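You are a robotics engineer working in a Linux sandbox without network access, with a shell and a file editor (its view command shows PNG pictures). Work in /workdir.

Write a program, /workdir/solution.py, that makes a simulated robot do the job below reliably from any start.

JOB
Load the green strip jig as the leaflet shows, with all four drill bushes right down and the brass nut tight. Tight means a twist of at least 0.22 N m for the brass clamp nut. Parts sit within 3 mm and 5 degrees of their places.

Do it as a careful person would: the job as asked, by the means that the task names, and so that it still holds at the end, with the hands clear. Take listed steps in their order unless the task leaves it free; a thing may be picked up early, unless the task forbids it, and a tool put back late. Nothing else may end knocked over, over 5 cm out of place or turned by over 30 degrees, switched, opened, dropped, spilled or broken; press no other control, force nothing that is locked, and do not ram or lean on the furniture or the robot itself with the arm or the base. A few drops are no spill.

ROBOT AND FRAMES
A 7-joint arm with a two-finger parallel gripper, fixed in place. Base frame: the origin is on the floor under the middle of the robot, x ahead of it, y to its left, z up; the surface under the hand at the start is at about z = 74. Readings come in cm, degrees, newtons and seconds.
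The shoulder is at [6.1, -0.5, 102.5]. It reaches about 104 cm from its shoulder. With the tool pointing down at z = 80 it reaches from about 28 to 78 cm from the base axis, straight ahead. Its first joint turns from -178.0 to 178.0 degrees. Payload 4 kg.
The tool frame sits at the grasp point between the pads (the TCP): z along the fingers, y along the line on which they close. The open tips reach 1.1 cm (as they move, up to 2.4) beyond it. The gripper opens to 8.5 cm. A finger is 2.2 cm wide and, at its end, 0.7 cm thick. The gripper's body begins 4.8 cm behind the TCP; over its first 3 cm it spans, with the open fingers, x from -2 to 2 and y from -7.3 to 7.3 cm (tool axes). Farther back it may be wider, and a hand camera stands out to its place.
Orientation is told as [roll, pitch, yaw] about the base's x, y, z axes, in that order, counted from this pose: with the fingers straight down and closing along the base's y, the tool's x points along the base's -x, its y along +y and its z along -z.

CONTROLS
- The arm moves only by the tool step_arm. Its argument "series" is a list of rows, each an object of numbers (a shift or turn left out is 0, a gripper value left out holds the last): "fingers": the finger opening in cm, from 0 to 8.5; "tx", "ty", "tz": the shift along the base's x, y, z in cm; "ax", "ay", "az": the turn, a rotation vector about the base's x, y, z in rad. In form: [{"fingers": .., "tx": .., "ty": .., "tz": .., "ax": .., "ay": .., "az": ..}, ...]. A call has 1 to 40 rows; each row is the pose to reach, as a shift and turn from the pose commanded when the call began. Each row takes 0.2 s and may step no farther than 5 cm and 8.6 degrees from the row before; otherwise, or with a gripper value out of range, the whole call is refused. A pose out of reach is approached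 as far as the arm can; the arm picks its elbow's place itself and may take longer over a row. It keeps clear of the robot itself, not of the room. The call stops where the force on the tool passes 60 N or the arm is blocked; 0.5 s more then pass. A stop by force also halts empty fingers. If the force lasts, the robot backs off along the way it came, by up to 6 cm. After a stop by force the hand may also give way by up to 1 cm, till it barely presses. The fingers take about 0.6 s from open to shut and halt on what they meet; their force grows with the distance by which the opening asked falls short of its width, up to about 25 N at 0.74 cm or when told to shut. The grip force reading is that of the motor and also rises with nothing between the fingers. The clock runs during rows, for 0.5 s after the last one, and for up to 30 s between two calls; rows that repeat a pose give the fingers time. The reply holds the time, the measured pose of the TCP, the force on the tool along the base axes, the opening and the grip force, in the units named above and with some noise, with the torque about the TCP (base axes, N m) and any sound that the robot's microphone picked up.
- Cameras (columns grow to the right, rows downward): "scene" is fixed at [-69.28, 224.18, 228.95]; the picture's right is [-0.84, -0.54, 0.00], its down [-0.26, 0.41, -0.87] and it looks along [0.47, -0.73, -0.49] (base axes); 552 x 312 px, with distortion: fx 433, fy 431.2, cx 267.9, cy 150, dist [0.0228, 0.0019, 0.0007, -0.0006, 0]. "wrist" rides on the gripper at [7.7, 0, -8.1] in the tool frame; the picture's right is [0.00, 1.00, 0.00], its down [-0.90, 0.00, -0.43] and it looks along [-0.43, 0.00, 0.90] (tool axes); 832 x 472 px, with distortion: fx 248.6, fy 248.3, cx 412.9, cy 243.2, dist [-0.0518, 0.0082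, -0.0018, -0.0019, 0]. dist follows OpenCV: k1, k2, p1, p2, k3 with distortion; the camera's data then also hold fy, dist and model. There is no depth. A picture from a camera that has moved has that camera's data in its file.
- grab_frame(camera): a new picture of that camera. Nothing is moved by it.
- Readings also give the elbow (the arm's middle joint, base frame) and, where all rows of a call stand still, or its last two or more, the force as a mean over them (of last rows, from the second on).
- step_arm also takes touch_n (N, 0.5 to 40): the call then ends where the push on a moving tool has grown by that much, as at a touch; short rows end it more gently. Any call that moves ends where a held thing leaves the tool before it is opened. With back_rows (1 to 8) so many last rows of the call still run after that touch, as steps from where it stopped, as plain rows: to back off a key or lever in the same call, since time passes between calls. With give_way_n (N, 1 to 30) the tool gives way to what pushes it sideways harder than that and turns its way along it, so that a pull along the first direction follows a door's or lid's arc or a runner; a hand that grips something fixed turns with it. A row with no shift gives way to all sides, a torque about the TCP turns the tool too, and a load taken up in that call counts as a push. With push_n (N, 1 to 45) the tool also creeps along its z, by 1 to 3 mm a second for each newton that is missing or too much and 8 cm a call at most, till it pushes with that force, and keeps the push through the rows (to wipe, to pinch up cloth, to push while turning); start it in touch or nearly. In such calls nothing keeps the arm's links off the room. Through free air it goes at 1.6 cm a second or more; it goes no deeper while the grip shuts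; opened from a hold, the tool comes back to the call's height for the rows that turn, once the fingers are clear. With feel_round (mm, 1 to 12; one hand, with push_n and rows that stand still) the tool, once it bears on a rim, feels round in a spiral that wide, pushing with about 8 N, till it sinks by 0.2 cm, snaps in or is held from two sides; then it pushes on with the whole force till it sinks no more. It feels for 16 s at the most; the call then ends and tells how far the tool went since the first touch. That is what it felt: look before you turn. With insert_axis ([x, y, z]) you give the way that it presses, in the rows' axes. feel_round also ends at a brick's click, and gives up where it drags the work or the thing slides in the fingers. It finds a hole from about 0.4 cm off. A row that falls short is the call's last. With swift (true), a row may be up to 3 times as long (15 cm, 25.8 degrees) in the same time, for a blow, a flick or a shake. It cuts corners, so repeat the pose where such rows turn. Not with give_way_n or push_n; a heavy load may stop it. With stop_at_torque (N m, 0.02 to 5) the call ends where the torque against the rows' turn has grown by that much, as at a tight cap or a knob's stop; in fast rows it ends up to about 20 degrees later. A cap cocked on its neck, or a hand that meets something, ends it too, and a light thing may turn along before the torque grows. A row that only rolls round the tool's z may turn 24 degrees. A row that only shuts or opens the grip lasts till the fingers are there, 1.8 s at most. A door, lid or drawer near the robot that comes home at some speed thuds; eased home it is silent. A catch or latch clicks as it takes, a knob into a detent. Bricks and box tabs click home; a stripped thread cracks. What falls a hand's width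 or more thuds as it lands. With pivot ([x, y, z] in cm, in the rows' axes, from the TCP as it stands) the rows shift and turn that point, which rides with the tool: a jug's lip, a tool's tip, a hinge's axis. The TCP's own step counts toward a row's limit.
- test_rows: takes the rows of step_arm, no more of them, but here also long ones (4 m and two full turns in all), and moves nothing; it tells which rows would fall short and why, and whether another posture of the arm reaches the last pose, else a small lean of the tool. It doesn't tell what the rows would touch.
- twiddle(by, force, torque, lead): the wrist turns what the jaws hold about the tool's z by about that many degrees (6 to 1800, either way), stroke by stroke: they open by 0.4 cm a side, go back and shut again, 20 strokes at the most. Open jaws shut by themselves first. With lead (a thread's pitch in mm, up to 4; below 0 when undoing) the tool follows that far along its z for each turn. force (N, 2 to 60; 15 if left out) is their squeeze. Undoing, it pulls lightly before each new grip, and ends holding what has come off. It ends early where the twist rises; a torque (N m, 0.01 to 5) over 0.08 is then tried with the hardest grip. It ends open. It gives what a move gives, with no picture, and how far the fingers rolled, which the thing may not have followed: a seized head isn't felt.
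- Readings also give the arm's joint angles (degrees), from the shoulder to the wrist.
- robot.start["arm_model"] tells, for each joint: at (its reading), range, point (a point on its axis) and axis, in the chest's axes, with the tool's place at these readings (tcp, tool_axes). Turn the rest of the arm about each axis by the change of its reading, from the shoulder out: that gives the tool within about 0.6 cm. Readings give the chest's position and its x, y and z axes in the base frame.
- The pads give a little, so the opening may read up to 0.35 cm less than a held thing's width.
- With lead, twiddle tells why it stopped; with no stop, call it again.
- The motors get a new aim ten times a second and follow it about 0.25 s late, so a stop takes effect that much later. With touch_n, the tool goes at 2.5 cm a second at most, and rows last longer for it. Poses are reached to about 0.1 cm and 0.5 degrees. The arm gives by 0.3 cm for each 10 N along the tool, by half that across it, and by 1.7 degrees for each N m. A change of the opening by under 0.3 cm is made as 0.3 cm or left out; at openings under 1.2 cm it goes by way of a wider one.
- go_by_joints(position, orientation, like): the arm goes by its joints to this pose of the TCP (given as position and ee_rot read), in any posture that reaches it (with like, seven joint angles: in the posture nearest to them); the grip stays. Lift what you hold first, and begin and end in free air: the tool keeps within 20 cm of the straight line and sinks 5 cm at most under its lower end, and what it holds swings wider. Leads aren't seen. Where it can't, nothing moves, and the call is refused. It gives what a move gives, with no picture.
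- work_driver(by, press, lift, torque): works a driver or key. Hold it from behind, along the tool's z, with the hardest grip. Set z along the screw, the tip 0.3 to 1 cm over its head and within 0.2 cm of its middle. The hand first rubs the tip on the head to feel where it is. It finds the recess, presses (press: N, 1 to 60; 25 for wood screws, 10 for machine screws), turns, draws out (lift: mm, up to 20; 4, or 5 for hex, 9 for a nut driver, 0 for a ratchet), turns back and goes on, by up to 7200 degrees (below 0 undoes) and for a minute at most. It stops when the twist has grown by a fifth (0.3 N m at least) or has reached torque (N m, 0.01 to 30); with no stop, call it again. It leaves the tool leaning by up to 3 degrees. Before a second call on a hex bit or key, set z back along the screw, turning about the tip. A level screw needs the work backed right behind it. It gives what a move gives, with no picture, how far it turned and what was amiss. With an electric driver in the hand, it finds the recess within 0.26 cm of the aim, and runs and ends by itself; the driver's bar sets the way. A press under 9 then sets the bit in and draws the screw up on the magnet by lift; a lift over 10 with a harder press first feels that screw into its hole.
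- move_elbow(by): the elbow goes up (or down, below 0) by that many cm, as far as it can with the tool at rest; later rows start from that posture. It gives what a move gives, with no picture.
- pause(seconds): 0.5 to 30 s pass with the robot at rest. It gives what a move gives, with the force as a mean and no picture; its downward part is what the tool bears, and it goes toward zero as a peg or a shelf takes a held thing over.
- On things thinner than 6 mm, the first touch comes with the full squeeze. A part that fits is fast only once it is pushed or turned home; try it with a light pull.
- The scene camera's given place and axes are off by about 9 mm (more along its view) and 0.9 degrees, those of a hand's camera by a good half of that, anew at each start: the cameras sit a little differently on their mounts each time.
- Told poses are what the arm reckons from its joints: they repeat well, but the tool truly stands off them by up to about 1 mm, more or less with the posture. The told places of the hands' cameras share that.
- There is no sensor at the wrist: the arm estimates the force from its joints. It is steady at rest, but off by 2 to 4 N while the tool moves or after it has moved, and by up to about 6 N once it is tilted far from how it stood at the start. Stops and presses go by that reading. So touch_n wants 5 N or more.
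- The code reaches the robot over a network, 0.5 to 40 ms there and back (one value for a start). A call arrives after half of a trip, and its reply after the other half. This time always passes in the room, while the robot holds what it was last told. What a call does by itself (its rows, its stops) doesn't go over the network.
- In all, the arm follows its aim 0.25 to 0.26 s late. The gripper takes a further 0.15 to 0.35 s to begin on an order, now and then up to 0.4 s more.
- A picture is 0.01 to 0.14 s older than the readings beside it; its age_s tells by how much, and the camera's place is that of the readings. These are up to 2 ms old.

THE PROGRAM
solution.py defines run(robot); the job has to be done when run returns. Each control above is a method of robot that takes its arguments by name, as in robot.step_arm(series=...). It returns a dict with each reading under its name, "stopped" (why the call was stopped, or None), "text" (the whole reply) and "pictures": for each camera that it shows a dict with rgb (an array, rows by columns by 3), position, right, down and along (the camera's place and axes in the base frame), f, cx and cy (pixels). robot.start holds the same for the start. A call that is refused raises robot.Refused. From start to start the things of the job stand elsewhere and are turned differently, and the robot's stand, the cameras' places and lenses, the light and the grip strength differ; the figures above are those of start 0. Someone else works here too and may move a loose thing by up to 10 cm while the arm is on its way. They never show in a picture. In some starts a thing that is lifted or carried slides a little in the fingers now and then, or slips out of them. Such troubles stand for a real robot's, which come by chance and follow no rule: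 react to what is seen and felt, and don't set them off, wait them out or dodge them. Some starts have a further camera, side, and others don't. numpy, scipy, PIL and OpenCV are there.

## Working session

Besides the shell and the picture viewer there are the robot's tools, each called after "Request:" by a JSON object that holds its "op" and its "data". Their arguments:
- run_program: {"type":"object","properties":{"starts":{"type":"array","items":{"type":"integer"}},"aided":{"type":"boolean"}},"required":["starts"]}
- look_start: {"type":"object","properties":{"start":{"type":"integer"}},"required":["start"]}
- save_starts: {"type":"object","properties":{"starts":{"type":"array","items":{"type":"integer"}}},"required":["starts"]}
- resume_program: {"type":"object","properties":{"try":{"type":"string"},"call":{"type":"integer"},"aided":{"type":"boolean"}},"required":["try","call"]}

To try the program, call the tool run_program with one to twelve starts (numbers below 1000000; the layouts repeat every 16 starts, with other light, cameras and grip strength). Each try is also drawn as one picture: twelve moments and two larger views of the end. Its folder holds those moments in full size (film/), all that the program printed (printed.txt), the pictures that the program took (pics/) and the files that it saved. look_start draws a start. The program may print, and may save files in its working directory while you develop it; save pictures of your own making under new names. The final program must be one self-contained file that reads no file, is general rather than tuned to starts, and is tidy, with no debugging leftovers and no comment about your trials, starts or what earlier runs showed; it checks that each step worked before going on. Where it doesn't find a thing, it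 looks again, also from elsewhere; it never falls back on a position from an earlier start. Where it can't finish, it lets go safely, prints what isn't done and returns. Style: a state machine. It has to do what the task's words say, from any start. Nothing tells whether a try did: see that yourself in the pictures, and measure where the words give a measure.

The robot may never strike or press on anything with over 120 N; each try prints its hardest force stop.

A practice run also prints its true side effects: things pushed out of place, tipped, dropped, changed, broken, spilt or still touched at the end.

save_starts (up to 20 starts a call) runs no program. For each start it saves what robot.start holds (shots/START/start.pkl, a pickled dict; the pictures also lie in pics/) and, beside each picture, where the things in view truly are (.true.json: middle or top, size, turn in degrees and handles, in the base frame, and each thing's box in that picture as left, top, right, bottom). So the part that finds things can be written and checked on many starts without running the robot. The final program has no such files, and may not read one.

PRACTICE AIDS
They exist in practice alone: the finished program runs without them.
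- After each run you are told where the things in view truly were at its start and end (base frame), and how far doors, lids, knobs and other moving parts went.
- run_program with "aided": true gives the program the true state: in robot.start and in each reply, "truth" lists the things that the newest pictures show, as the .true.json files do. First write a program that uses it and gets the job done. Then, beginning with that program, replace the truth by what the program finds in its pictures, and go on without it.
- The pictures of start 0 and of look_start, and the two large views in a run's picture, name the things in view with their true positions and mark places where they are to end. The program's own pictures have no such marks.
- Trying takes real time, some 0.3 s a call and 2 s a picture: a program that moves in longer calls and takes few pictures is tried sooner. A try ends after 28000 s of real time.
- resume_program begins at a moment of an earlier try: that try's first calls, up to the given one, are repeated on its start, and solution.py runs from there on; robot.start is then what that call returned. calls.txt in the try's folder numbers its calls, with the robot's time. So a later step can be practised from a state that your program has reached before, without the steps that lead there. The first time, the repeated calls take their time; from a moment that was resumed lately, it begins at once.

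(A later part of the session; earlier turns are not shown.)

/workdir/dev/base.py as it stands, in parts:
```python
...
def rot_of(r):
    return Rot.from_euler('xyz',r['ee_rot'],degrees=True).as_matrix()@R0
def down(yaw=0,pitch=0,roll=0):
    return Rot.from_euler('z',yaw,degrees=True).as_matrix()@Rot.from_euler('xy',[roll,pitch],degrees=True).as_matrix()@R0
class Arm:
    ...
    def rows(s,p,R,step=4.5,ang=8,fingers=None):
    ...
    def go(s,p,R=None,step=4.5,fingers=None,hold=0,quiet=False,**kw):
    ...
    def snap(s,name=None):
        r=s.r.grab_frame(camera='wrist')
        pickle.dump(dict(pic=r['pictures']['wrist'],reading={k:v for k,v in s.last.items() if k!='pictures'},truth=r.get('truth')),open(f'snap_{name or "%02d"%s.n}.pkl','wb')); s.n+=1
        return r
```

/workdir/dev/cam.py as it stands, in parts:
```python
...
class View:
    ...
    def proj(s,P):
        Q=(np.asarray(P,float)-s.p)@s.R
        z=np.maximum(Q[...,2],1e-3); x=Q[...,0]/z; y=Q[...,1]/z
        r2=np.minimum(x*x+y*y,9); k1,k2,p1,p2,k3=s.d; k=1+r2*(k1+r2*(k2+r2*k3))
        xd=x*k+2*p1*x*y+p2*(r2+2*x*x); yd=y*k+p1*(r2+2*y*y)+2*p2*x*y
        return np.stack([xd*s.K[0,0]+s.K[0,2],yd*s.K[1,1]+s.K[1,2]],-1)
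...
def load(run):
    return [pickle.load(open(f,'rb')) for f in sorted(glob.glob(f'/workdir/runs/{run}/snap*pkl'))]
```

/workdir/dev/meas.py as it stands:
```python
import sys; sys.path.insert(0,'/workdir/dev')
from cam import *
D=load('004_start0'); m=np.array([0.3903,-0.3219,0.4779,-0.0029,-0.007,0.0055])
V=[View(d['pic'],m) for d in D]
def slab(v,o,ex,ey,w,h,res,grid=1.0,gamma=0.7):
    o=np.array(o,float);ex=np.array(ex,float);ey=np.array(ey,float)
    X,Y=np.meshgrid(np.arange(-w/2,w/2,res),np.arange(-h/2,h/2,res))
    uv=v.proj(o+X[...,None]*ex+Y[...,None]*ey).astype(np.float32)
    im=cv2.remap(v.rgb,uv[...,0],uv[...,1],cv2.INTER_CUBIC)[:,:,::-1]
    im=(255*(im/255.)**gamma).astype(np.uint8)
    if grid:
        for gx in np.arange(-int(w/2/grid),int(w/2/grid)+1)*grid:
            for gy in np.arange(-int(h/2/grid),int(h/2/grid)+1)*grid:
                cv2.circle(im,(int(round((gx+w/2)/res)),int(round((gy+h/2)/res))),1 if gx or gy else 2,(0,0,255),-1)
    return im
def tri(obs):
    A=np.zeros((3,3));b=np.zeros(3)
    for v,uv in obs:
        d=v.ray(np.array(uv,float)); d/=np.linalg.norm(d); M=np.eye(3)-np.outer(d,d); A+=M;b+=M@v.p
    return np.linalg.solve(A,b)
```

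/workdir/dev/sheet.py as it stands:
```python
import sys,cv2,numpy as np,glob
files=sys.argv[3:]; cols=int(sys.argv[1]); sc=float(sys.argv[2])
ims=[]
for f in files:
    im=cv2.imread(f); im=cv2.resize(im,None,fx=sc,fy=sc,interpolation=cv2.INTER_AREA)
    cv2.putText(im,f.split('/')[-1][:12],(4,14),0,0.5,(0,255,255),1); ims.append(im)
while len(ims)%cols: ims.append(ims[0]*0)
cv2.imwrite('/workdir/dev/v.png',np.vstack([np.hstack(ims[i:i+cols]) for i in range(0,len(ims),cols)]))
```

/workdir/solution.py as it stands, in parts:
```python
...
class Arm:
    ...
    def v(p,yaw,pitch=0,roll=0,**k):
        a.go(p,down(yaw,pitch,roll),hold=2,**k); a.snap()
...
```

View /workdir/dev/v.png

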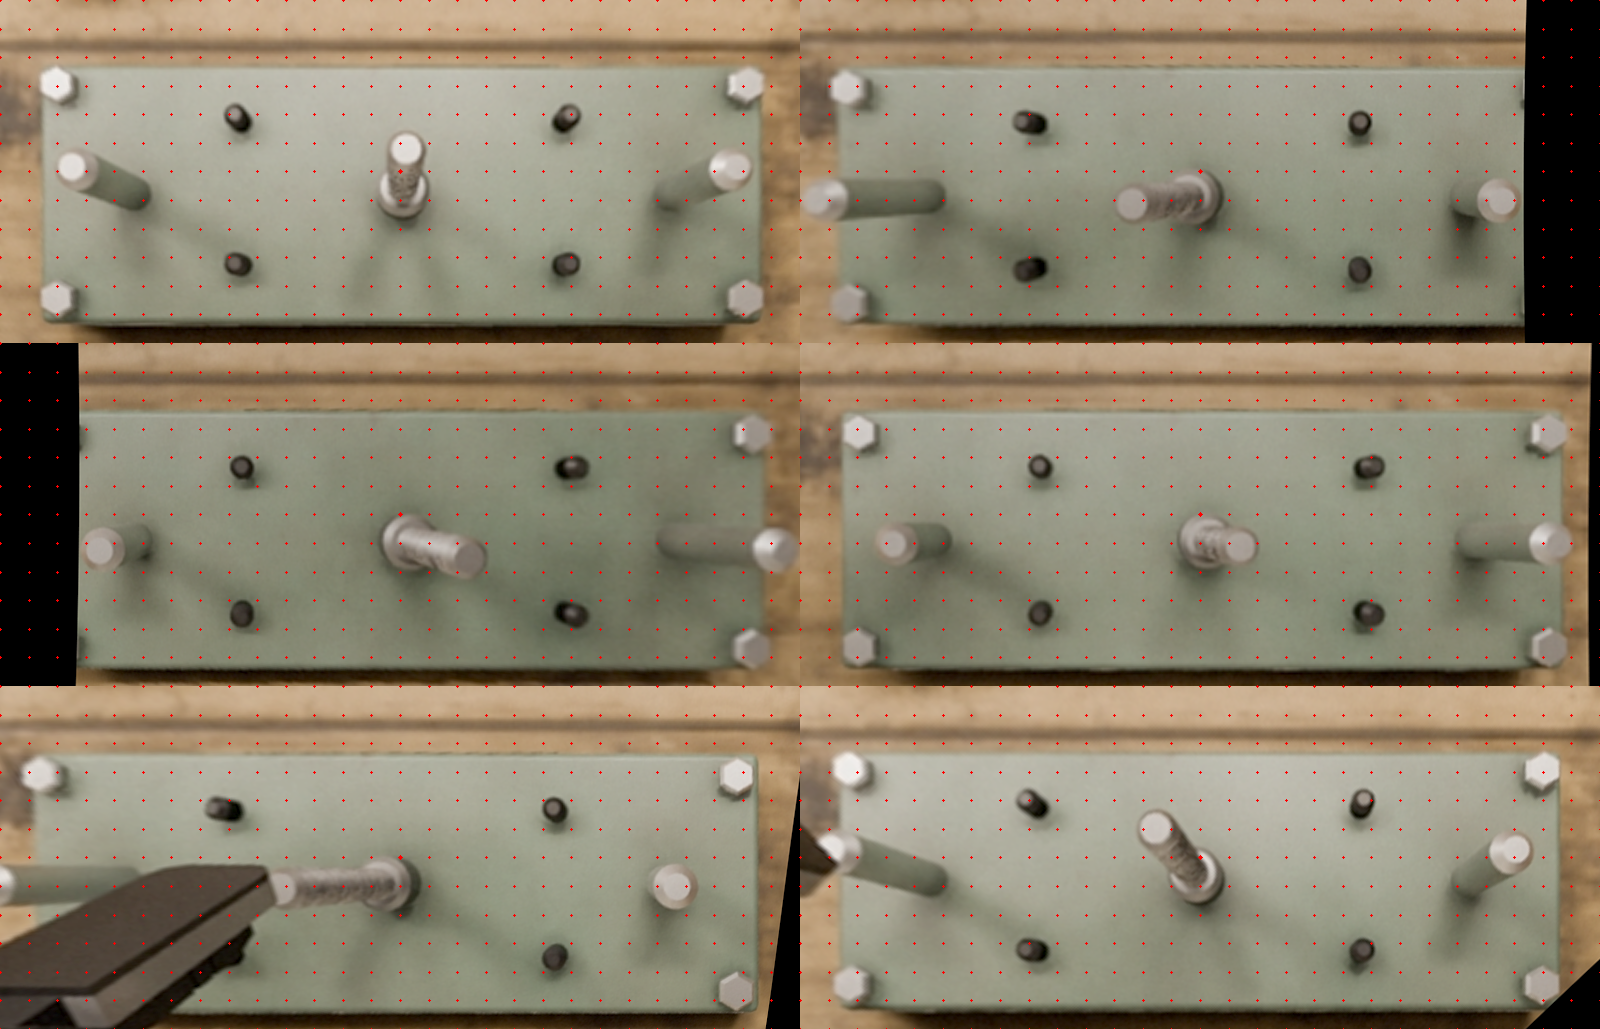

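```bash
cd /workdir && python3 - <<'E'
import sys; sys.path.insert(0,'/workdir/dev')
from meas import *
ks=(4,6,25,8,9,5)
def T(pts):
    obs=[]
    for x,y in pts:
        i=int(y//343)*2+int(x//800); px=x%800; py=y%343
        P=np.array([65-6+py*.035,10-14+px*.035,75.6]); obs.append((V[ks[i]],V[ks[i]].proj(P)))
    return tri(obs).round(2)
print('stud',T([(406,149),(1132,204),(468,557),(1240,546),(1155,828)]))
print('postL',T([(71,165),(99,550),(893,544)]))
print('postR',T([(1498,201),(675,887),(1514,852)]))
print('pin',T([(234,115),(1023,121),(241,466),(1040,466),(1028,800)]))
print('pin',T([(570,115),(1360,122),(575,467),(1373,467),(554,808),(1364,800)]))
print('pin',T([(234,263),(1023,270),(241,616),(1040,614),(1026,949)]))
print('bolt',T([(55,84),(846,88),(858,433),(38,774),(848,769)]))
print('bolt',T([(745,84),(752,434),(1549,433),(736,775),(1542,770)]))
print('bolt',T([(745,298),(752,650),(1549,648),(736,992),(1542,990)]))
ims=[slab(V[k],[65.85,10.1,78],[1,0,0],[0,0,-1],6,10,0.02,0.5) for k in (10,27,7,26)]
ims+=[slab(V[12],[56,-1.7,75.5],[1,0,0],[0,0,-1],6,10,0.02,0.5)]
i2=[slab(V[14],[65.3,-20.2,75.5],[1,0,0],[0,0,-1],6,6,0.02,0.5),slab(V[16],[48.2,-20.1,75.5],[1,0,0],[0,0,-1],6,6,0.02,0.5),slab(V[11],[56,-1.7,76.6],[1,0,0],[0,-1,0],6,6,0.02,0.5),slab(V[13],[65.3,-20.2,76.6],[1,0,0],[0,-1,0],6,6,0.02,0.5),slab(V[15],[48.2,-20.1,75.8],[1,0,0],[0,-1,0],6,6,0.02,0.5)]
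cv2.imwrite('dev/v.png',np.vstack([np.hstack(ims),np.hstack(i2)]))
E
```

```text
stud [65.86 10.02 81.57]
postL [65.85  0.86 79.88]
postR [65.9  19.19 79.68]
pin [63.39  4.5  76.68]
pin [63.4  15.56 76.66]
pin [68.29  4.5  76.74]
bolt [62.27 -1.58 76.47]
bolt [62.28 21.57 76.41]
bolt [69.53 21.59 76.38]
```

View /workdir/dev/v.png

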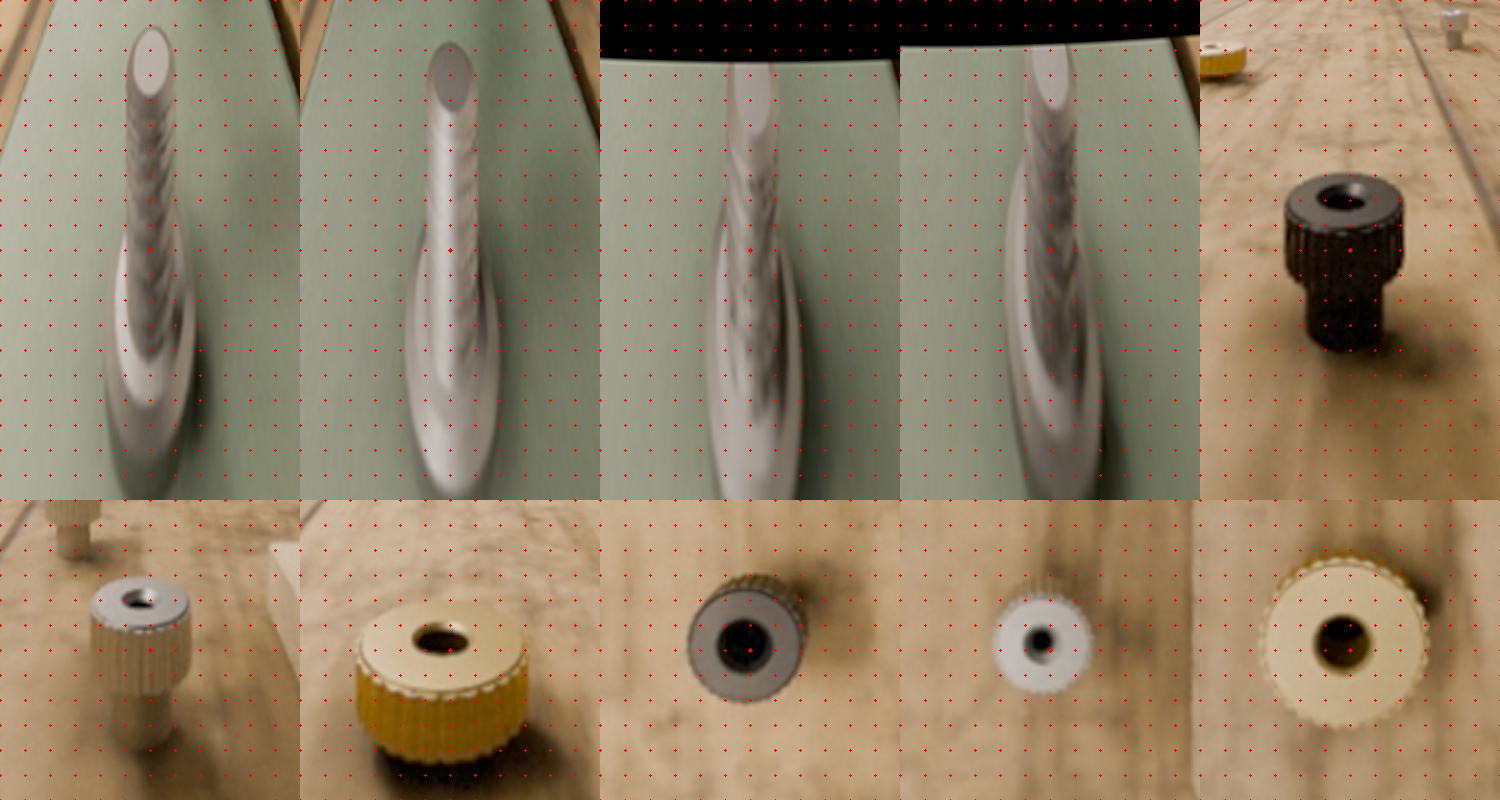

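```bash
cd /workdir
cat dev/base.py > solution.py; cat >> solution.py <<'E'
def tip(w): return 1.1+np.sqrt(5.7**2-(w/2-.5)**2)-4.3
def run(robot):
    a=Arm(robot)
    J=np.array([65.93,10.01])
    a.go([50,15,90],down(-90))
    for w in (0,4,6.5):
        a.go([50,15,77.5],fingers=w,hold=4)
        r=a.go([50,15,75],step=0.1,touch_n=5); print(r['text'])
        r=robot.pause(seconds=0.5); print('pause',r['position'],r['wrist_force'],'pred',74+tip(w))
        a.p=np.array(r['position'])
        a.go([50,15,78])
    # strip
    S=np.array([54.24,31.09]); 
    a.go([*S,84],down(28-180),fingers=6,hold=2); a.snap()
    a.go([*S,74.2+tip(4)],step=2,hold=2); a.snap()
    r=a.go(a.p,fingers=0); print(r['text']); a.snap()
    r=a.go([*S,80],step=2,hold=3); a.snap()
    a.go([*S,86])
    a.go([*J,86],down(-90),hold=2); a.snap()
    a.go([*J,84.6],step=1,hold=2); a.snap()
    r=a.go([*J,76+.2+tip(4)-0.3],step=0.25,touch_n=8); print(r['text']); a.snap()
    a.go(a.p,fingers=5.5,hold=1)
    a.go([*J,87],hold=2); a.snap()
    # plate
    P=np.array([74.34,45.59]); R=down(19,-22)
    a.go([55,30,95],down(-30))
    print(robot.test_rows(series=[a.rows([*P,77],R)[-1]])['text'])
    a.go([62,40,92],down(-90),hold=2); a.snap()
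    a.go([62,40,92],down(-161,0),hold=2); a.snap()
    R=down(-161,25); z=R[:,2]
    G=np.array([*P,74.2+1.1*np.sin(np.radians(25))])-z*tip(4)
    a.go(G-z*8,R,fingers=6,hold=2); a.snap()
    a.go(G,step=2,hold=2); a.snap()
    r=a.go(a.p,fingers=0); a.snap()
    off=G-[*P,74]
    a.go(G+[-2,-1,3],step=2,hold=3); a.snap()
    a.go(G+[-8,-8,10])
    Q=Rot.from_euler('z',71,degrees=True).as_matrix()
    a.go([*J,82.5]+Q@off,Q@R,hold=2); a.snap()
    r=a.go([*J,76.9]+Q@off,step=0.25,touch_n=8); print(r['text']); a.snap()
    a.go(a.p,fingers=5.5,hold=1)
    a.go(a.p+[0,0,7],hold=2); a.snap()
    a.go([*J,87],down(-90),hold=2); a.snap()
    a.go([J[0],J[1]-7.7,85],down(-90),hold=2); a.snap()
    a.go([J[0]-7.7,J[1],85],down(-180),hold=2); a.snap()
E
```

```text
(no output)
```

Request:
{"op": "run_program", "data": {"starts": [0], "aided": true}}

```text
start 0: the program ran to its end; ended at 82 s after 59 calls; force stops 0; side effects: none; picture: runs/005_start0/film.png
truly, at the start (base frame, cm): steel wear strip middle [54.3, 31.0, 74.6], turned 28.0 degrees; blue bush plate middle [74.4, 45.5, 74.7], turned 19.0 degrees; large drill bush middle [56.0, -1.7, 75.3], turned -137.0 degrees; large drill bush middle [71.0, -15.2, 75.9], turned -90.0 degrees; small drill bush middle [65.3, -20.2, 75.3], turned -15.0 degrees; small drill bush middle [62.7, -28.0, 75.3], turned 170.0 degrees; clamp collar middle [80.5, -20.4, 74.7], turned 169.0 degrees; brass clamp nut middle [48.2, -20.1, 74.9], turned 122.0 degrees
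truly, at the end (base frame, cm): steel wear strip middle [66.0, 9.9, 76.6], turned 90.0 degrees; blue bush plate middle [66.0, 10.0, 77.9], turned 90.0 degrees; large drill bush middle [56.0, -1.7, 75.3], turned -137.0 degrees; large drill bush middle [71.0, -15.2, 75.9], turned -90.0 degrees; small drill bush middle [65.3, -20.2, 75.3], turned -15.0 degrees; brass clamp nut middle [48.2, -20.1, 74.9], turned 122.0 degrees; drill bush block middle [71.0, -17.0, 74.9], turned -90.0 degrees; leaflet middle [90.6, 11.8, 87.3], turned -99.0 degrees
7] [-0.1, 1.3, -0.4] 5.48 0.0 None [24.3, 41.1, -14.4, 65.7, 10.1, 74.1, 112.2]
every row is in reach
go [62 40 92] -> [61.96, 39.96, 91.94] [0.0, -0.2, -89.8] [0.6, 0.5, 0.4] 5.48 0.1 None [35.2, 62.8, -1.4, 25.2, 1.4, 92.2, 54.5]
go [62 40 92] -> [61.94, 39.93, 91.91] [0.4, -0.2, -160.8] [-0.6, 0.4, -0.6] 5.48 0.0 None [36.8, 62.9, 6.9, 24.8, -5.9, 92.8, -14.7]
go [70.22 44.17 84.  ] -> [70.16, 44.13, 83.94] [0.2, 24.7, -160.8] [0.3, 1.1, 0.0] 5.97 0.2 None [41.5, 59.7, 10.7, 52.3, -1.8, 44.9, -17.8]
go [73.42 45.27 76.75] -> [73.37, 45.22, 76.69] [0.2, 24.7, -160.8] [-1.6, 1.7, 0.1] 5.97 0.0 None [39.7, 70.3, 10.2, 42.1, -2.3, 44.5, -17.7]
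go [73.42 45.27 76.75] -> [73.43, 45.24, 76.76] [0.2, 24.6, -160.8] [-1.0, 1.6, 0.2] 3.99 25.1 None [39.6, 70.4, 10.2, 41.6, -2.3, 44.9, -17.7]
go [71.42 44.27 79.75] -> [71.39, 44.19, 79.82] [0.2, 24.6, -160.8] [0.1, 0.6, -2.1] 3.99 25.2 None [41.2, 64.3, 12.1, 50.2, -4.3, 42.6, -16.5]
go [65.42 37.27 86.75] -> [65.39, 37.26, 86.64] [0.1, 24.8, -160.9] [-1.0, 0.1, -2.6] 3.99 24.7 None [41.0, 47.1, 11.5, 74.9, -3.0, 34.6, -13.7]
go [65.93  9.04 85.25] -> [65.92, 8.96, 85.2] [0.0, 24.8, -89.9] [0.3, 1.0, -2.5] 3.99 24.9 None [-23.6, 59.2, -44.9, 67.5, 14.2, 61.9, 80.4]
go [65.93  9.04 79.65] -> [65.94, 9.03, 79.91] [0.1, 24.9, -89.8] [-1.9, -1.7, 3.9] 3.99 24.9 None [-23.2, 63.3, -43.3, 69.5, 15.6, 56.3, 81.5]
time: 71.9
position: [65.94, 9.03, 79.91]
ee_rot: [0.1, 24.9, -89.8]
wrist_force: [-1.9, -1.7, 3.9]
ft_torque: [0.13, -0.03, -0.03]
grip_width: 3.99
grip_force: 24.9
joint angles: [-23.2, 63.3, -43.3, 69.5, 15.6, 56.3, 81.5]
elbow: [40.09, -15.41, 121.8]
joints allow a turn about the tool's z of: [300.0, -120.0]
chest position: [-0.01, 0.0, 102.47]
chest axes: [[1.0, 0.0, 0.0001], [0.0, 1.0, 0.0], [-0.0001, 0.0, 1.0]]
go [65.93  9.04 79.65] -> [65.93, 9.03, 79.92] [0.1, 24.9, -89.9] [-0.1, -0.7, 0.3] 5.48 0.1 None [-23.3, 63.3, -43.3, 69.5, 15.6, 56.3, 81.5]
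go [65.93  9.04 86.65] -> [65.94, 8.99, 86.65] [0.1, 24.9, -89.8] [1.2, 0.4, -0.3] 5.48 0.1 None [-23.4, 58.1, -44.9, 66.7, 13.5, 63.3, 80.4]
go [65.93 10.01 87.  ] -> [65.94, 9.95, 86.91] [0.1, -0.1, -89.9] [0.3, 0.9, -0.7] 5.48 0.1 None [-4.2, 52.9, -31.1, 63.0, 26.1, 70.4, 65.0]
go [65.93  2.31 85.  ] -> [65.92, 2.28, 84.93] [0.1, -0.1, -89.9] [-0.6, 0.4, 0.7] 5.48 0.1 None [-12.0, 53.1, -30.8, 66.7, 26.5, 66.7, 71.3]
go [58.23 10.01 85.  ] -> [58.29, 9.99, 85.02] [-0.1, 0.0, -179.8] [-0.9, 0.2, 0.4] 5.48 0.0 None [5.0, 41.6, -9.7, 84.2, 7.7, 54.8, -16.4]
```

```bash
cd /workdir && grep -v -E "^(joint|elbow|chest|ee_rot|grip_|ft_)" runs/005_start0/printed.txt | head -48 | cut -c1-170;  python3 dev/sheet.py 4 0.5 $(ls runs/005_start0/pics/*wrist.png | tail -n +2 | head -28)
```

```text
go [50 15 90] -> [50.04, 15.0, 90.02] [0.1, 0.1, -90.1] [-0.2, 0.7, 0.9] 8.51 0.0 None [17.7, 29.6, -1.3, 95.6, 0.8, 54.7, 70.6]
go [50.  15.  77.5] -> [49.92, 15.0, 77.49] [-0.2, 0.1, -90.2] [-0.2, -0.1, 0.3] 0.0 17.9 None [18.4, 41.8, -0.3, 102.3, 0.1, 36.1, 71.1]
go [50 15 75] -> [49.92, 15.02, 76.37] [-0.2, 0.1, -90.2] [-1.6, -0.1, 1.7] 0.0 18.2 stopped in row 15: the force on the tool changed by as much as was asked; the command
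time: 8.3
position: [49.92, 15.02, 76.37]
wrist_force: [-1.6, -0.1, 1.7]
stopped in row 15: the force on the tool changed by as much as was asked; the commanded pose now lies on the row's line, as far along as the tool got
pause [49.92, 15.02, 76.37] [-1.4, -0.1, 1.4] pred 76.47802782663136
go [50 15 78] -> [50.01, 14.96, 77.97] [-0.1, 0.2, -90.2] [0.1, 0.4, 0.2] 0.0 18.2 None [18.1, 41.3, -0.6, 102.0, 0.3, 36.8, 71.0]
go [50.  15.  77.5] -> [50.07, 14.98, 77.51] [-0.1, 0.2, -90.2] [-0.3, 0.6, 1.3] 3.99 0.2 None [18.1, 41.8, -0.6, 102.1, 0.4, 36.2, 70.9]
go [50 15 75] -> [50.07, 14.98, 76.24] [-0.1, 0.1, -90.2] [0.1, 0.1, 1.3] 3.99 0.0 stopped in row 17: the force on the tool changed by as much as was asked; the commanded
time: 15.6
position: [50.07, 14.98, 76.24]
wrist_force: [0.1, 0.1, 1.3]
stopped in row 17: the force on the tool changed by as much as was asked; the commanded pose now lies on the row's line, as far along as the tool got
pause [50.08, 14.98, 76.24] [0.2, 0.2, 1.1] pred 76.299090833947
go [50 15 78] -> [49.9, 15.03, 77.97] [-0.2, 0.1, -90.2] [-0.8, 1.5, -0.5] 3.99 0.1 None [18.0, 41.2, -0.8, 102.2, 0.6, 36.7, 70.6]
go [50.  15.  77.5] -> [49.97, 15.03, 77.48] [-0.1, 0.1, -90.2] [-0.7, 0.6, 0.7] 6.47 0.0 None [18.0, 41.8, -0.9, 102.2, 0.7, 36.1, 70.6]
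go [50 15 75] -> [49.99, 15.06, 75.77] [-0.1, 0.1, -90.2] [-1.1, -0.4, 0.8] 6.47 0.1 stopped in row 22: the force on the tool changed by as much as was asked; the command
time: 23.8
position: [49.99, 15.06, 75.77]
wrist_force: [-1.1, -0.4, 0.8]
stopped in row 22: the force on the tool changed by as much as was asked; the commanded pose now lies on the row's line, as far along as the tool got
pause [50.01, 15.07, 75.77] [-0.8, -0.4, 0.5] pred 75.7927447361146
go [50 15 78] -> [49.86, 14.94, 77.93] [-0.2, 0.2, -90.2] [-1.0, 0.3, -1.4] 6.47 0.0 None [17.7, 41.2, -1.2, 102.3, 1.0, 36.6, 70.4]
go [54.24 31.09 84.  ] -> [54.16, 31.05, 83.93] [0.1, -0.1, -151.6] [-1.4, 0.1, -0.6] 6.01 0.0 None [41.3, 47.0, 16.3, 75.5, -13.7, 59.5, 5.4]
go [54.24 31.09 76.5 ] -> [54.21, 31.02, 76.45] [0.1, -0.1, -151.6] [-0.5, -0.3, 1.3] 6.01 0.1 None [41.1, 53.3, 15.7, 78.3, -16.2, 50.6, 7.3]
go [54.24 31.09 76.5 ] -> [54.22, 31.01, 76.47] [0.1, 0.0, -151.6] [0.0, -0.3, 1.3] 3.99 25.0 None [41.1, 53.3, 15.7, 78.3, -16.2, 50.6, 7.3]
time: 31.2
position: [54.22, 31.01, 76.47]
wrist_force: [0.0, -0.3, 1.3]
mean force: [-0.24, -0.61, 1.44]
go [54.24 31.09 80.  ] -> [54.23, 31.0, 79.89] [0.1, -0.1, -151.6] [-0.3, 1.0, -5.7] 3.99 25.2 None [41.3, 50.3, 16.2, 77.3, -15.2, 54.6, 6.6]
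go [54.24 31.09 86.  ] -> [54.21, 31.03, 85.95] [0.1, -0.1, -151.6] [-0.5, -0.6, -6.5] 3.99 24.5 None [41.5, 45.7, 16.9, 74.2, -13.4, 62.2, 5.2]
go [65.93 10.01 86.  ] -> [65.9, 9.89, 85.97] [0.3, -0.1, -90.0] [-0.7, 0.5, -4.6] 3.99 25.1 None [9.9, 49.3, 1.4, 65.0, -1.0, 65.4, 81.4]
go [65.93 10.01 84.6 ] -> [65.89, 9.96, 84.58] [0.2, -0.1, -90.0] [-0.5, -0.3, -4.9] 3.99 25.0 None [10.0, 50.2, 1.3, 65.9, -1.0, 63.6, 81.3]
go [65.93 10.01 78.2 ] -> [65.94, 9.99, 78.47] [0.1, -0.1, -90.0] [-0.6, -0.6, 1.7] 3.99 24.9 None [9.8, 54.9, 0.8, 68.4, -0.7, 56.6, 81.1]
time: 43.5
position: [65.94, 9.99, 78.47]
wrist_force: [-0.6, -0.6, 1.7]
go [65.93 10.01 78.2 ] -> [65.91, 9.99, 78.49] [0.2, -0.1, -90.0] [-0.5, -0.6, 0.1] 5.48 0.0 None [9.8, 54.8, 0.8, 68.5, -0.7, 56.5, 81.1]
go [65.93 10.01 87.  ] -> [65.87, 9.95, 86.97] [0.2, -0.1, -90.0] [-0.1, 0.7, 0.3] 5.48 0.0 None [9.5, 48.8, 0.3, 64.2, -0.1, 66.8, 80.7]
go [55 30 95] -> [54.98, 29.93, 94.94] [0.0, -0.4, -29.7] [-0.1, 1.3, -0.4] 5.48 0.0 None [24.3, 41.1, -14.4, 65.7, 10.1, 74.1, 112.2]
every row is in reach
go [62 40 92] -> [61.96, 39.96, 91.94] [0.0, -0.2, -89.8] [0.6, 0.5, 0.4] 5.48 0.1 None [35.2, 62.8, -1.4, 25.2, 1.4, 92.2, 54.5]
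go [62 40 92] -> [61.94, 39.93, 91.91] [0.4, -0.2, -160.8] [-0.6, 0.4, -0.6] 5.48 0.0 None [36.8, 62.9, 6.9, 24.8, -5.9, 92.8, -14.7]
go [70.22 44.17 84.  ] -> [70.16, 44.13, 83.94] [0.2, 24.7, -160.8] [0.3, 1.1, 0.0] 5.97 0.2 None [41.5, 59.7, 10.7, 52.3, -1.8, 44.9, -17.8]
go [73.42 45.27 76.75] -> [73.37, 45.22, 76.69] [0.2, 24.7, -160.8] [-1.6, 1.7, 0.1] 5.97 0.0 None [39.7, 70.3, 10.2, 42.1, -2.3, 44.5, -17.7]
```

View /workdir/dev/v.png

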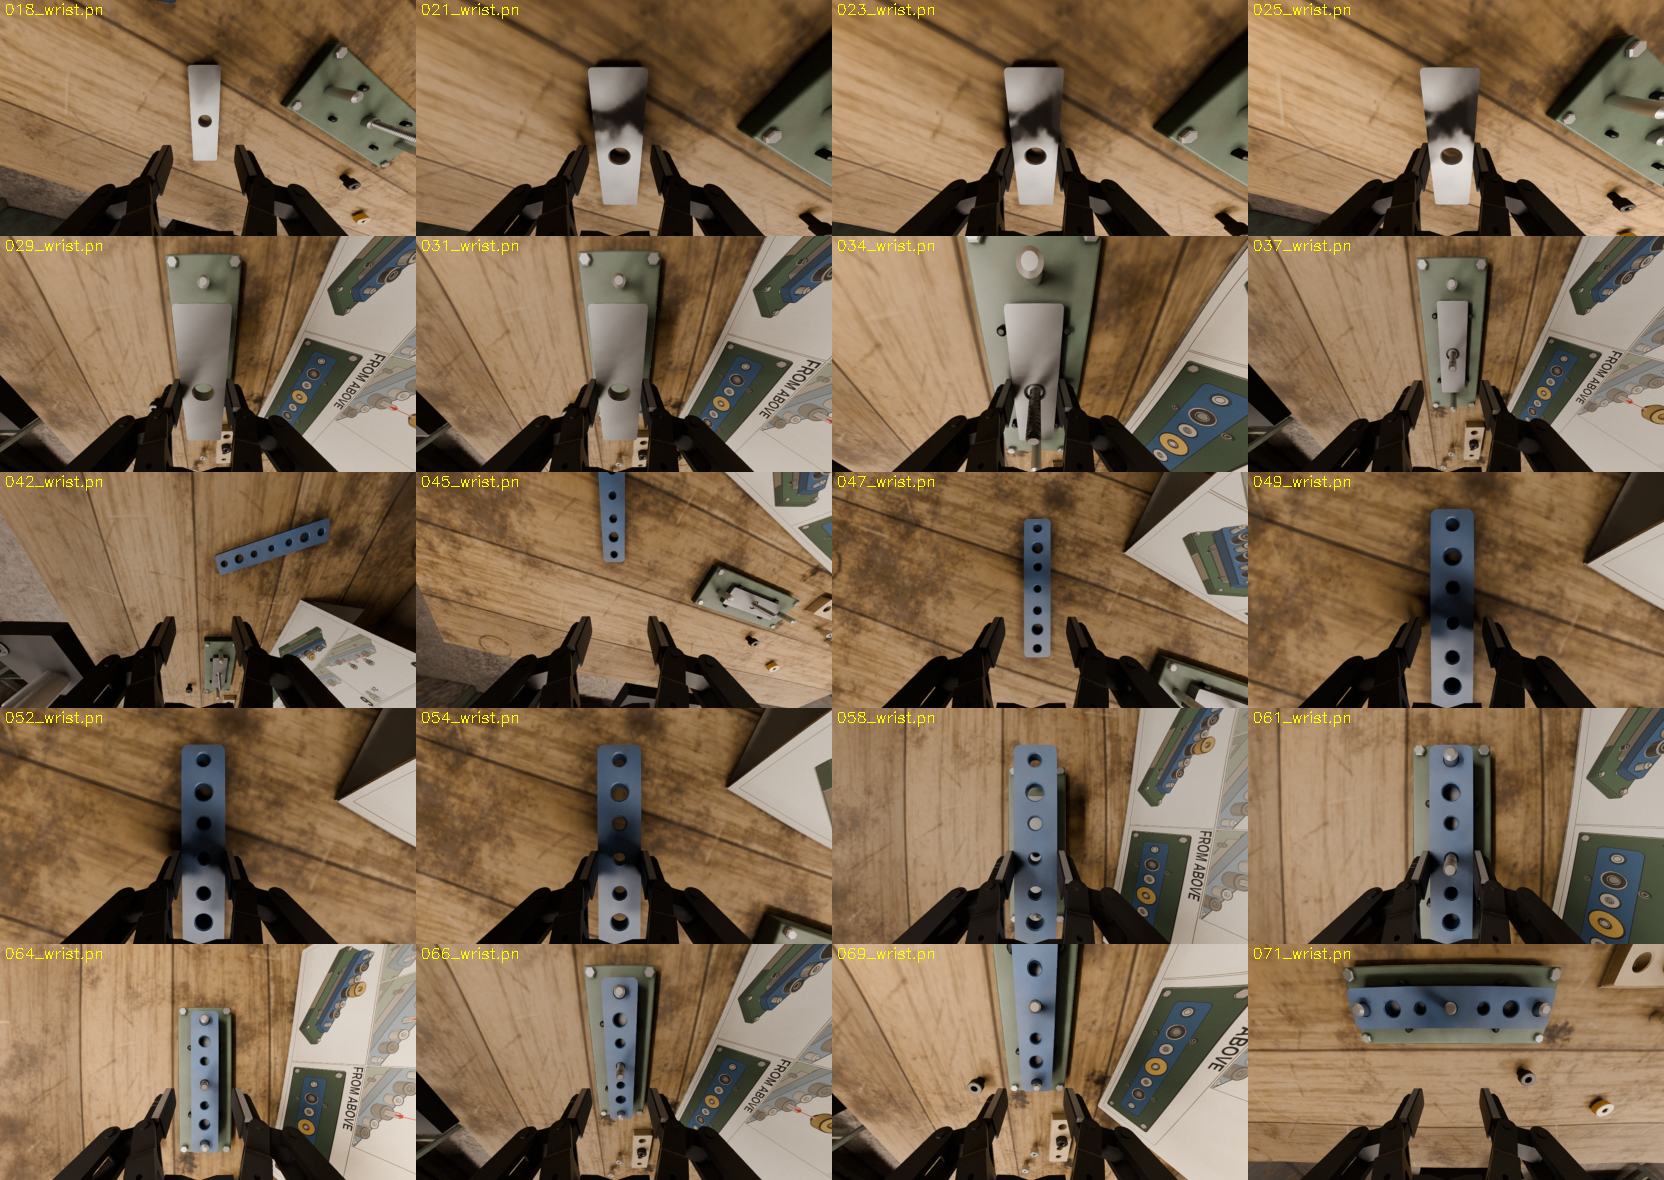

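```bash
cd /workdir && python3 - <<'E'
import sys; sys.path.insert(0,'/workdir/dev')
from meas import *
D=load('005_start0'); V=[View(d['pic'],m) for d in D]
ims=[slab(V[k],[65.86,10.02,78.6],[0,1,0],[1,0,0],24,5,0.015,0.5) for k in (16,19)]
ims+=[slab(V[10],[74.27,45.6,75.4],[np.cos(.331),np.sin(.331),0],[np.sin(.331),-np.cos(.331),0],24,5,0.015,0.5),slab(V[7],[65.86,10.02,77.2],[0,1,0],[1,0,0],24,6,0.015,0.5)]
cv2.imwrite('dev/v.png',np.vstack(ims))
E
```

```text
(no output)
```

View /workdir/dev/v.png

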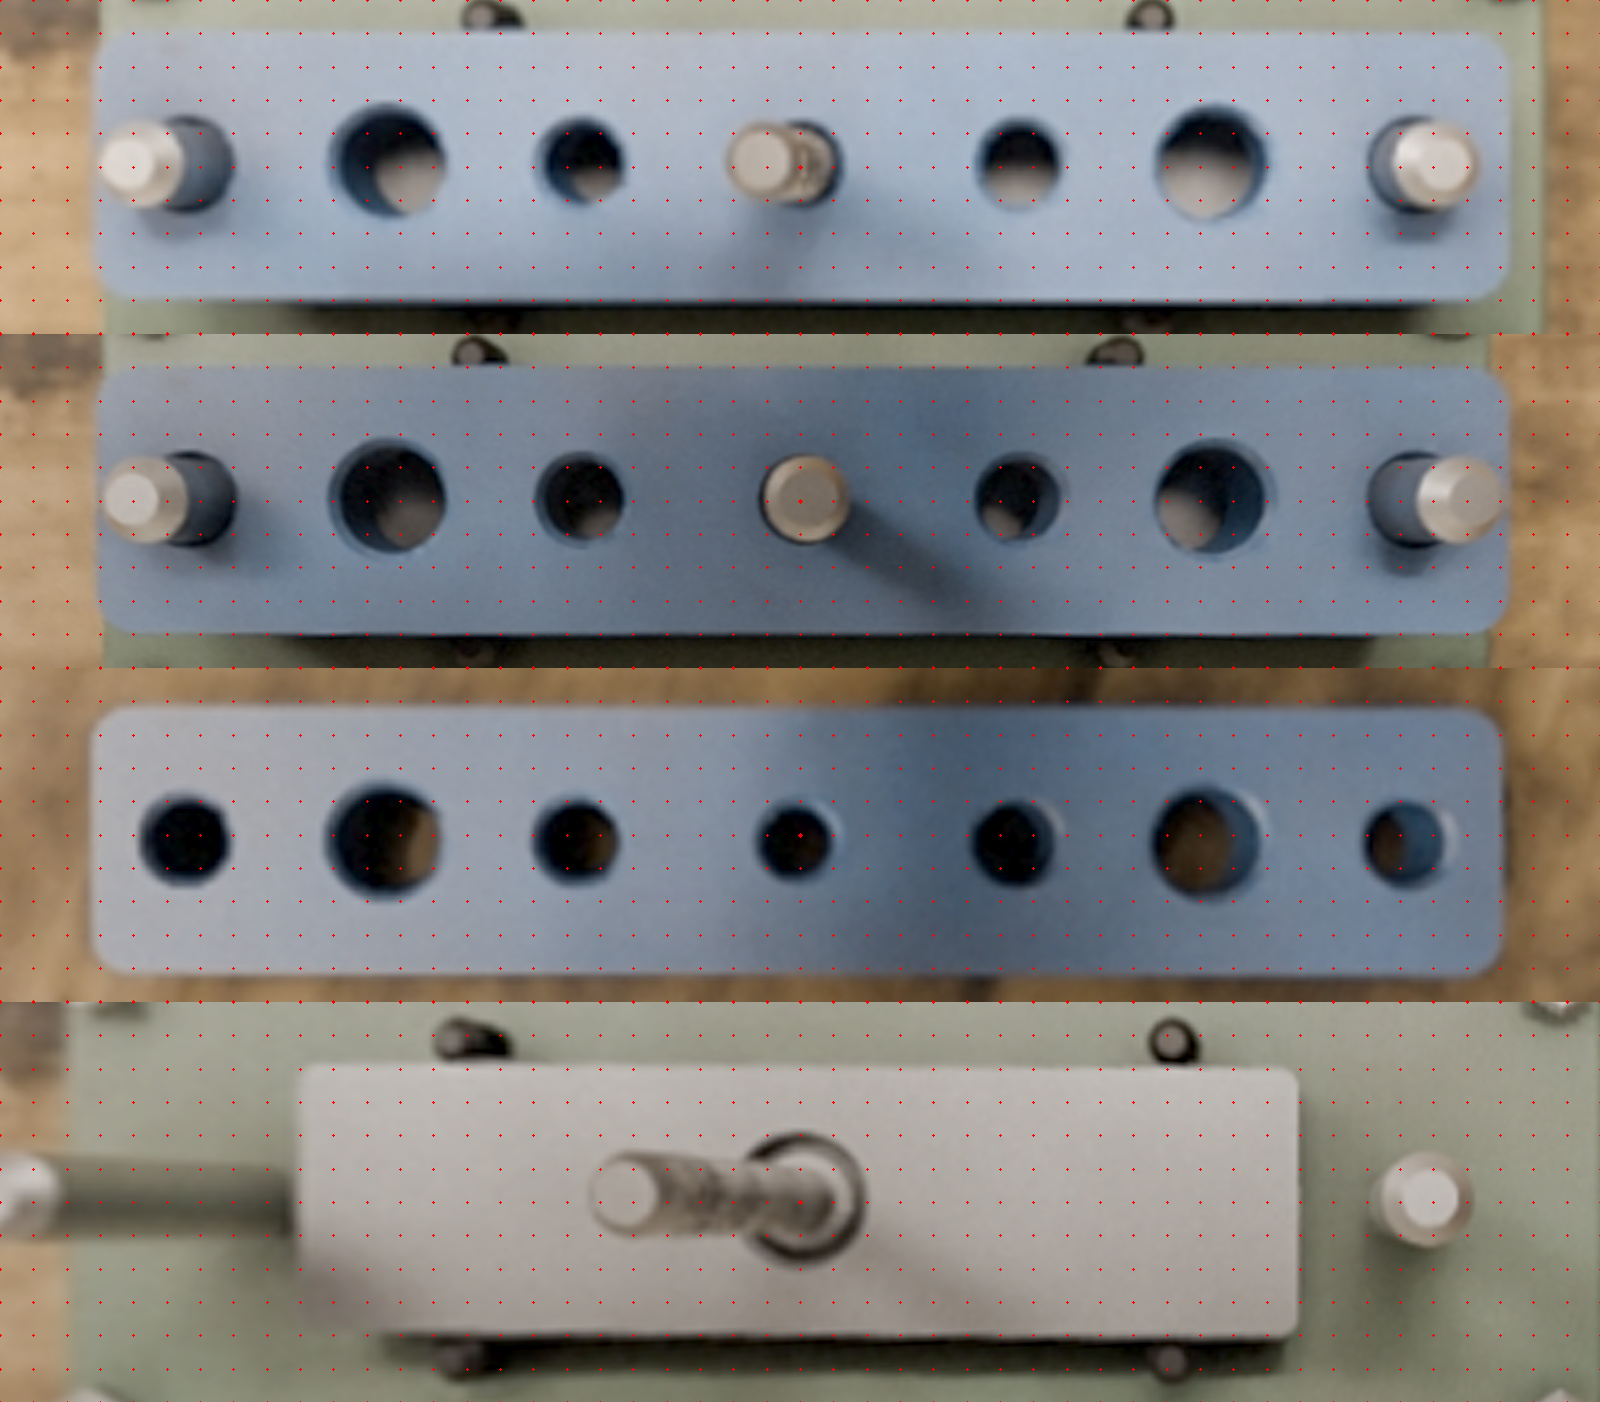

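```bash
cd /workdir && cat dev/base.py > solution.py; cat >> solution.py <<'E'
def tip(w): return 1.1+np.sqrt(5.7**2-(w/2-.5)**2)-4.3
def run(robot):
    a=Arm(robot)
    J=np.array([65.93,10.01])
    a.go([58,5,87],down(-90))
    def part(xy,top,d,target,seat_top,yaw=-90,pitch=0,grip=1.2,entry=79.9+1.4,err=(0,0),release=True):
        R=down(yaw,pitch); z=R[:,2]
        T=np.array([xy[0]-.06,xy[1]+.09,top]); 
        G=T-[0,0,grip-1.1*np.sin(np.radians(abs(pitch)))]-z*tip(d)
        a.go(G+[0,0,5]-z*2,R,fingers=d+1.6,hold=2,quiet=True)
        a.go(G,step=2,hold=2); 
        r=a.go(a.p,fingers=0); 
        a.go(G-z*3,step=2,hold=2,quiet=True); a.snap()
        a.go(a.p+[0,0,6],quiet=True)
        Q=Rot.from_euler('z',-90-yaw,degrees=True).as_matrix(); off=Q@(G-T)
        tg=np.array(target)+err
        a.go([*tg,84.5]+off,Q@R,quiet=True)
        a.go([*tg,entry+.3]+off,step=2,hold=2); a.snap()
        r=a.go([*tg,seat_top-.3]+off,step=0.2,touch_n=6); print('top at',np.array(r['position'])-off,r['stopped']); a.snap()
        if release:
            a.go(a.p,fingers=d+1.2,hold=1,quiet=True)
            a.go(a.p+[0,0,7],hold=2,quiet=True); a.snap()
        return r
    part((56,-1.7),76.6,2.4,J+[0,6.2],80,entry=81.2)
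    part((71,-15.2),77.2,2.4,J+[0,-6.2],80,entry=81.2,err=(0,0.08))
    part((65.3,-20.2),76.6,2.0,J+[0,3.3],80,yaw=-180,entry=81.2,err=(0.08,0))
    part((62.7,-28),76.6,2.0,J+[0,-3.3],80,entry=81.2)
    a.go([62,-12,88],down(-195))
    part((80.5,-20.4),75.4,2.8,J,80,yaw=-195,pitch=15,entry=83)
    a.go([55,-5,88],down(-90))
    r=part((48.2,-20.1),75.8,3.4,J,82.6,grip=1.5,entry=83.4,release=False)
    for i in range(4):
        r=robot.twiddle(by=1500,force=15,torque=0.3,lead=1.5); print(r['text']); print(list(r))
        a.last=r; a.snap()
        if 'twist' in r['text']: break
    a.p=np.array(r['position']); a.R=rot_of(r)
    a.go(a.p+[0,0,6],hold=2); a.snap()
E
```

```text
(no output)
```

Request:
{"op": "resume_program", "data": {"try": "005_start0", "call": 58, "aided": true}}

```text
start 0: the program ran to its end; ended at 371 s after 92 calls; force stops 0; side effects: none; picture: runs/006_start0/film.png
truly, at the start (base frame, cm): steel wear strip middle [54.3, 31.0, 74.6], turned 28.0 degrees; blue bush plate middle [74.4, 45.5, 74.7], turned 19.0 degrees; large drill bush middle [56.0, -1.7, 75.3], turned -137.0 degrees; large drill bush middle [71.0, -15.2, 75.9], turned -90.0 degrees; small drill bush middle [65.3, -20.2, 75.3], turned -15.0 degrees; small drill bush middle [62.7, -28.0, 75.3], turned 170.0 degrees; clamp collar middle [80.5, -20.4, 74.7], turned 169.0 degrees; brass clamp nut middle [48.2, -20.1, 74.9], turned 122.0 degrees
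truly, at the end (base frame, cm): steel wear strip middle [66.0, 9.9, 76.6], turned 90.0 degrees; blue bush plate middle [66.0, 10.0, 77.9], turned 90.0 degrees; large drill bush middle [66.0, 16.2, 78.5], turned -136.0 degrees; large drill bush middle [65.9, 3.8, 78.5], turned -90.0 degrees; small drill bush middle [66.0, 13.3, 78.5], turned 75.0 degrees; small drill bush middle [66.0, 6.7, 78.5], turned 169.0 degrees; clamp collar middle [66.0, 10.0, 79.3], turned -85.0 degrees; brass clamp nut middle [66.0, 10.0, 80.9], turned 106.0 degrees; leaflet middle [90.6, 11.8, 87.3], turned -99.0 degrees; drill bush block middle [70.9, -17.0, 74.9], turned -90.0 degrees
 101.7, 33.5, 40.0, 86.4]
go [65.93 10.01 84.57] -> [65.87, 9.99, 84.49] [0.3, -0.1, -90.1] [-0.2, 0.4, -0.3] 3.4 24.5 None [-3.9, 54.0, -29.8, 65.1, 26.2, 66.9, 64.4]
go [65.93 10.01 83.17] -> [65.93, 9.97, 83.52] [0.4, -0.1, -90.1] [2.0, -1.0, 4.0] 3.4 24.9 None [-3.9, 54.6, -29.5, 65.8, 26.5, 65.5, 64.1]
top at [65.93        9.97       82.64774731] None
time: 254.8
position: [65.94, 10.0, 83.11]
ee_rot: [-0.1, 0.6, 10.0]
wrist_force: [-0.4, -0.9, -0.5]
mean force: [-0.03, -0.54, -0.8]
ft_torque: [0.2, -0.09, 0.01]
grip_width: 5.08
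grip_force: 0.0
joint angles: [26.3, 55.4, 37.4, 66.3, -32.3, 68.7, -159.6]
elbow: [37.5, 14.91, 126.0]
chest position: [-0.0, 0.0, 102.47]
chest axes: [[1.0, 0.0, 0.0], [0.0, 1.0, 0.0], [0.0, 0.0, 1.0]]
fingers rolled: 980.0
strokes: 6
['stopped', 'text', 'time', 'position', 'ee_rot', 'wrist_force', 'mean force', 'ft_torque', 'grip_width', 'grip_force', 'joint angles', 'elbow', 'chest position', 'chest axes', 'fingers rolled', 'strokes', 'truth', 'pictures']
time: 315.7
position: [65.92, 9.99, 82.76]
ee_rot: [0.8, 0.2, 10.1]
wrist_force: [-1.6, -0.6, -0.2]
mean force: [-1.59, -0.56, -0.33]
ft_torque: [0.15, -0.18, -0.1]
grip_width: 5.08
grip_force: 0.0
joint angles: [26.1, 55.4, 37.6, 67.2, -33.7, 68.0, -158.2]
elbow: [37.6, 14.71, 126.01]
chest position: [-0.0, 0.0, 102.47]
chest axes: [[1.0, 0.0, 0.0], [0.0, 1.0, 0.0], [0.0, 0.0, 1.0]]
fingers rolled: 720.0
strokes: 5
['stopped', 'text', 'time', 'position', 'ee_rot', 'wrist_force', 'mean force', 'ft_torque', 'grip_width', 'grip_force', 'joint angles', 'elbow', 'chest position', 'chest axes', 'fingers rolled', 'strokes', 'truth', 'pictures']
time: 369.3
position: [65.95, 9.94, 82.55]
ee_rot: [-0.3, -1.2, 121.0]
wrist_force: [-0.6, 0.0, -0.2]
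mean force: [-0.43, 0.06, -0.22]
ft_torque: [0.07, -0.15, 0.04]
grip_width: 5.12
grip_force: 0.1
joint angles: [14.5, 52.2, 12.3, 66.5, -12.4, 62.7, -60.1]
elbow: [38.4, 7.8, 128.22]
chest position: [-0.0, 0.0, 102.47]
chest axes: [[1.0, 0.0, 0.0], [0.0, 1.0, 0.0], [0.0, 0.0, 1.0]]
fingers rolled: 476.0
strokes: 5
stopped: the twist at the wrist rose to the torque asked for
['stopped', 'text', 'time', 'position', 'ee_rot', 'wrist_force', 'mean force', 'ft_torque', 'grip_width', 'grip_force', 'joint angles', 'elbow', 'chest position', 'chest axes', 'fingers rolled', 'strokes', 'truth', 'pictures']
go [65.95  9.94 88.55] -> [65.91, 9.93, 88.58] [-0.3, -1.2, 121.0] [-0.6, 0.3, 0.6] 5.12 0.0 None [14.6, 48.4, 12.9, 62.6, -11.5, 70.4, -60.9]
```

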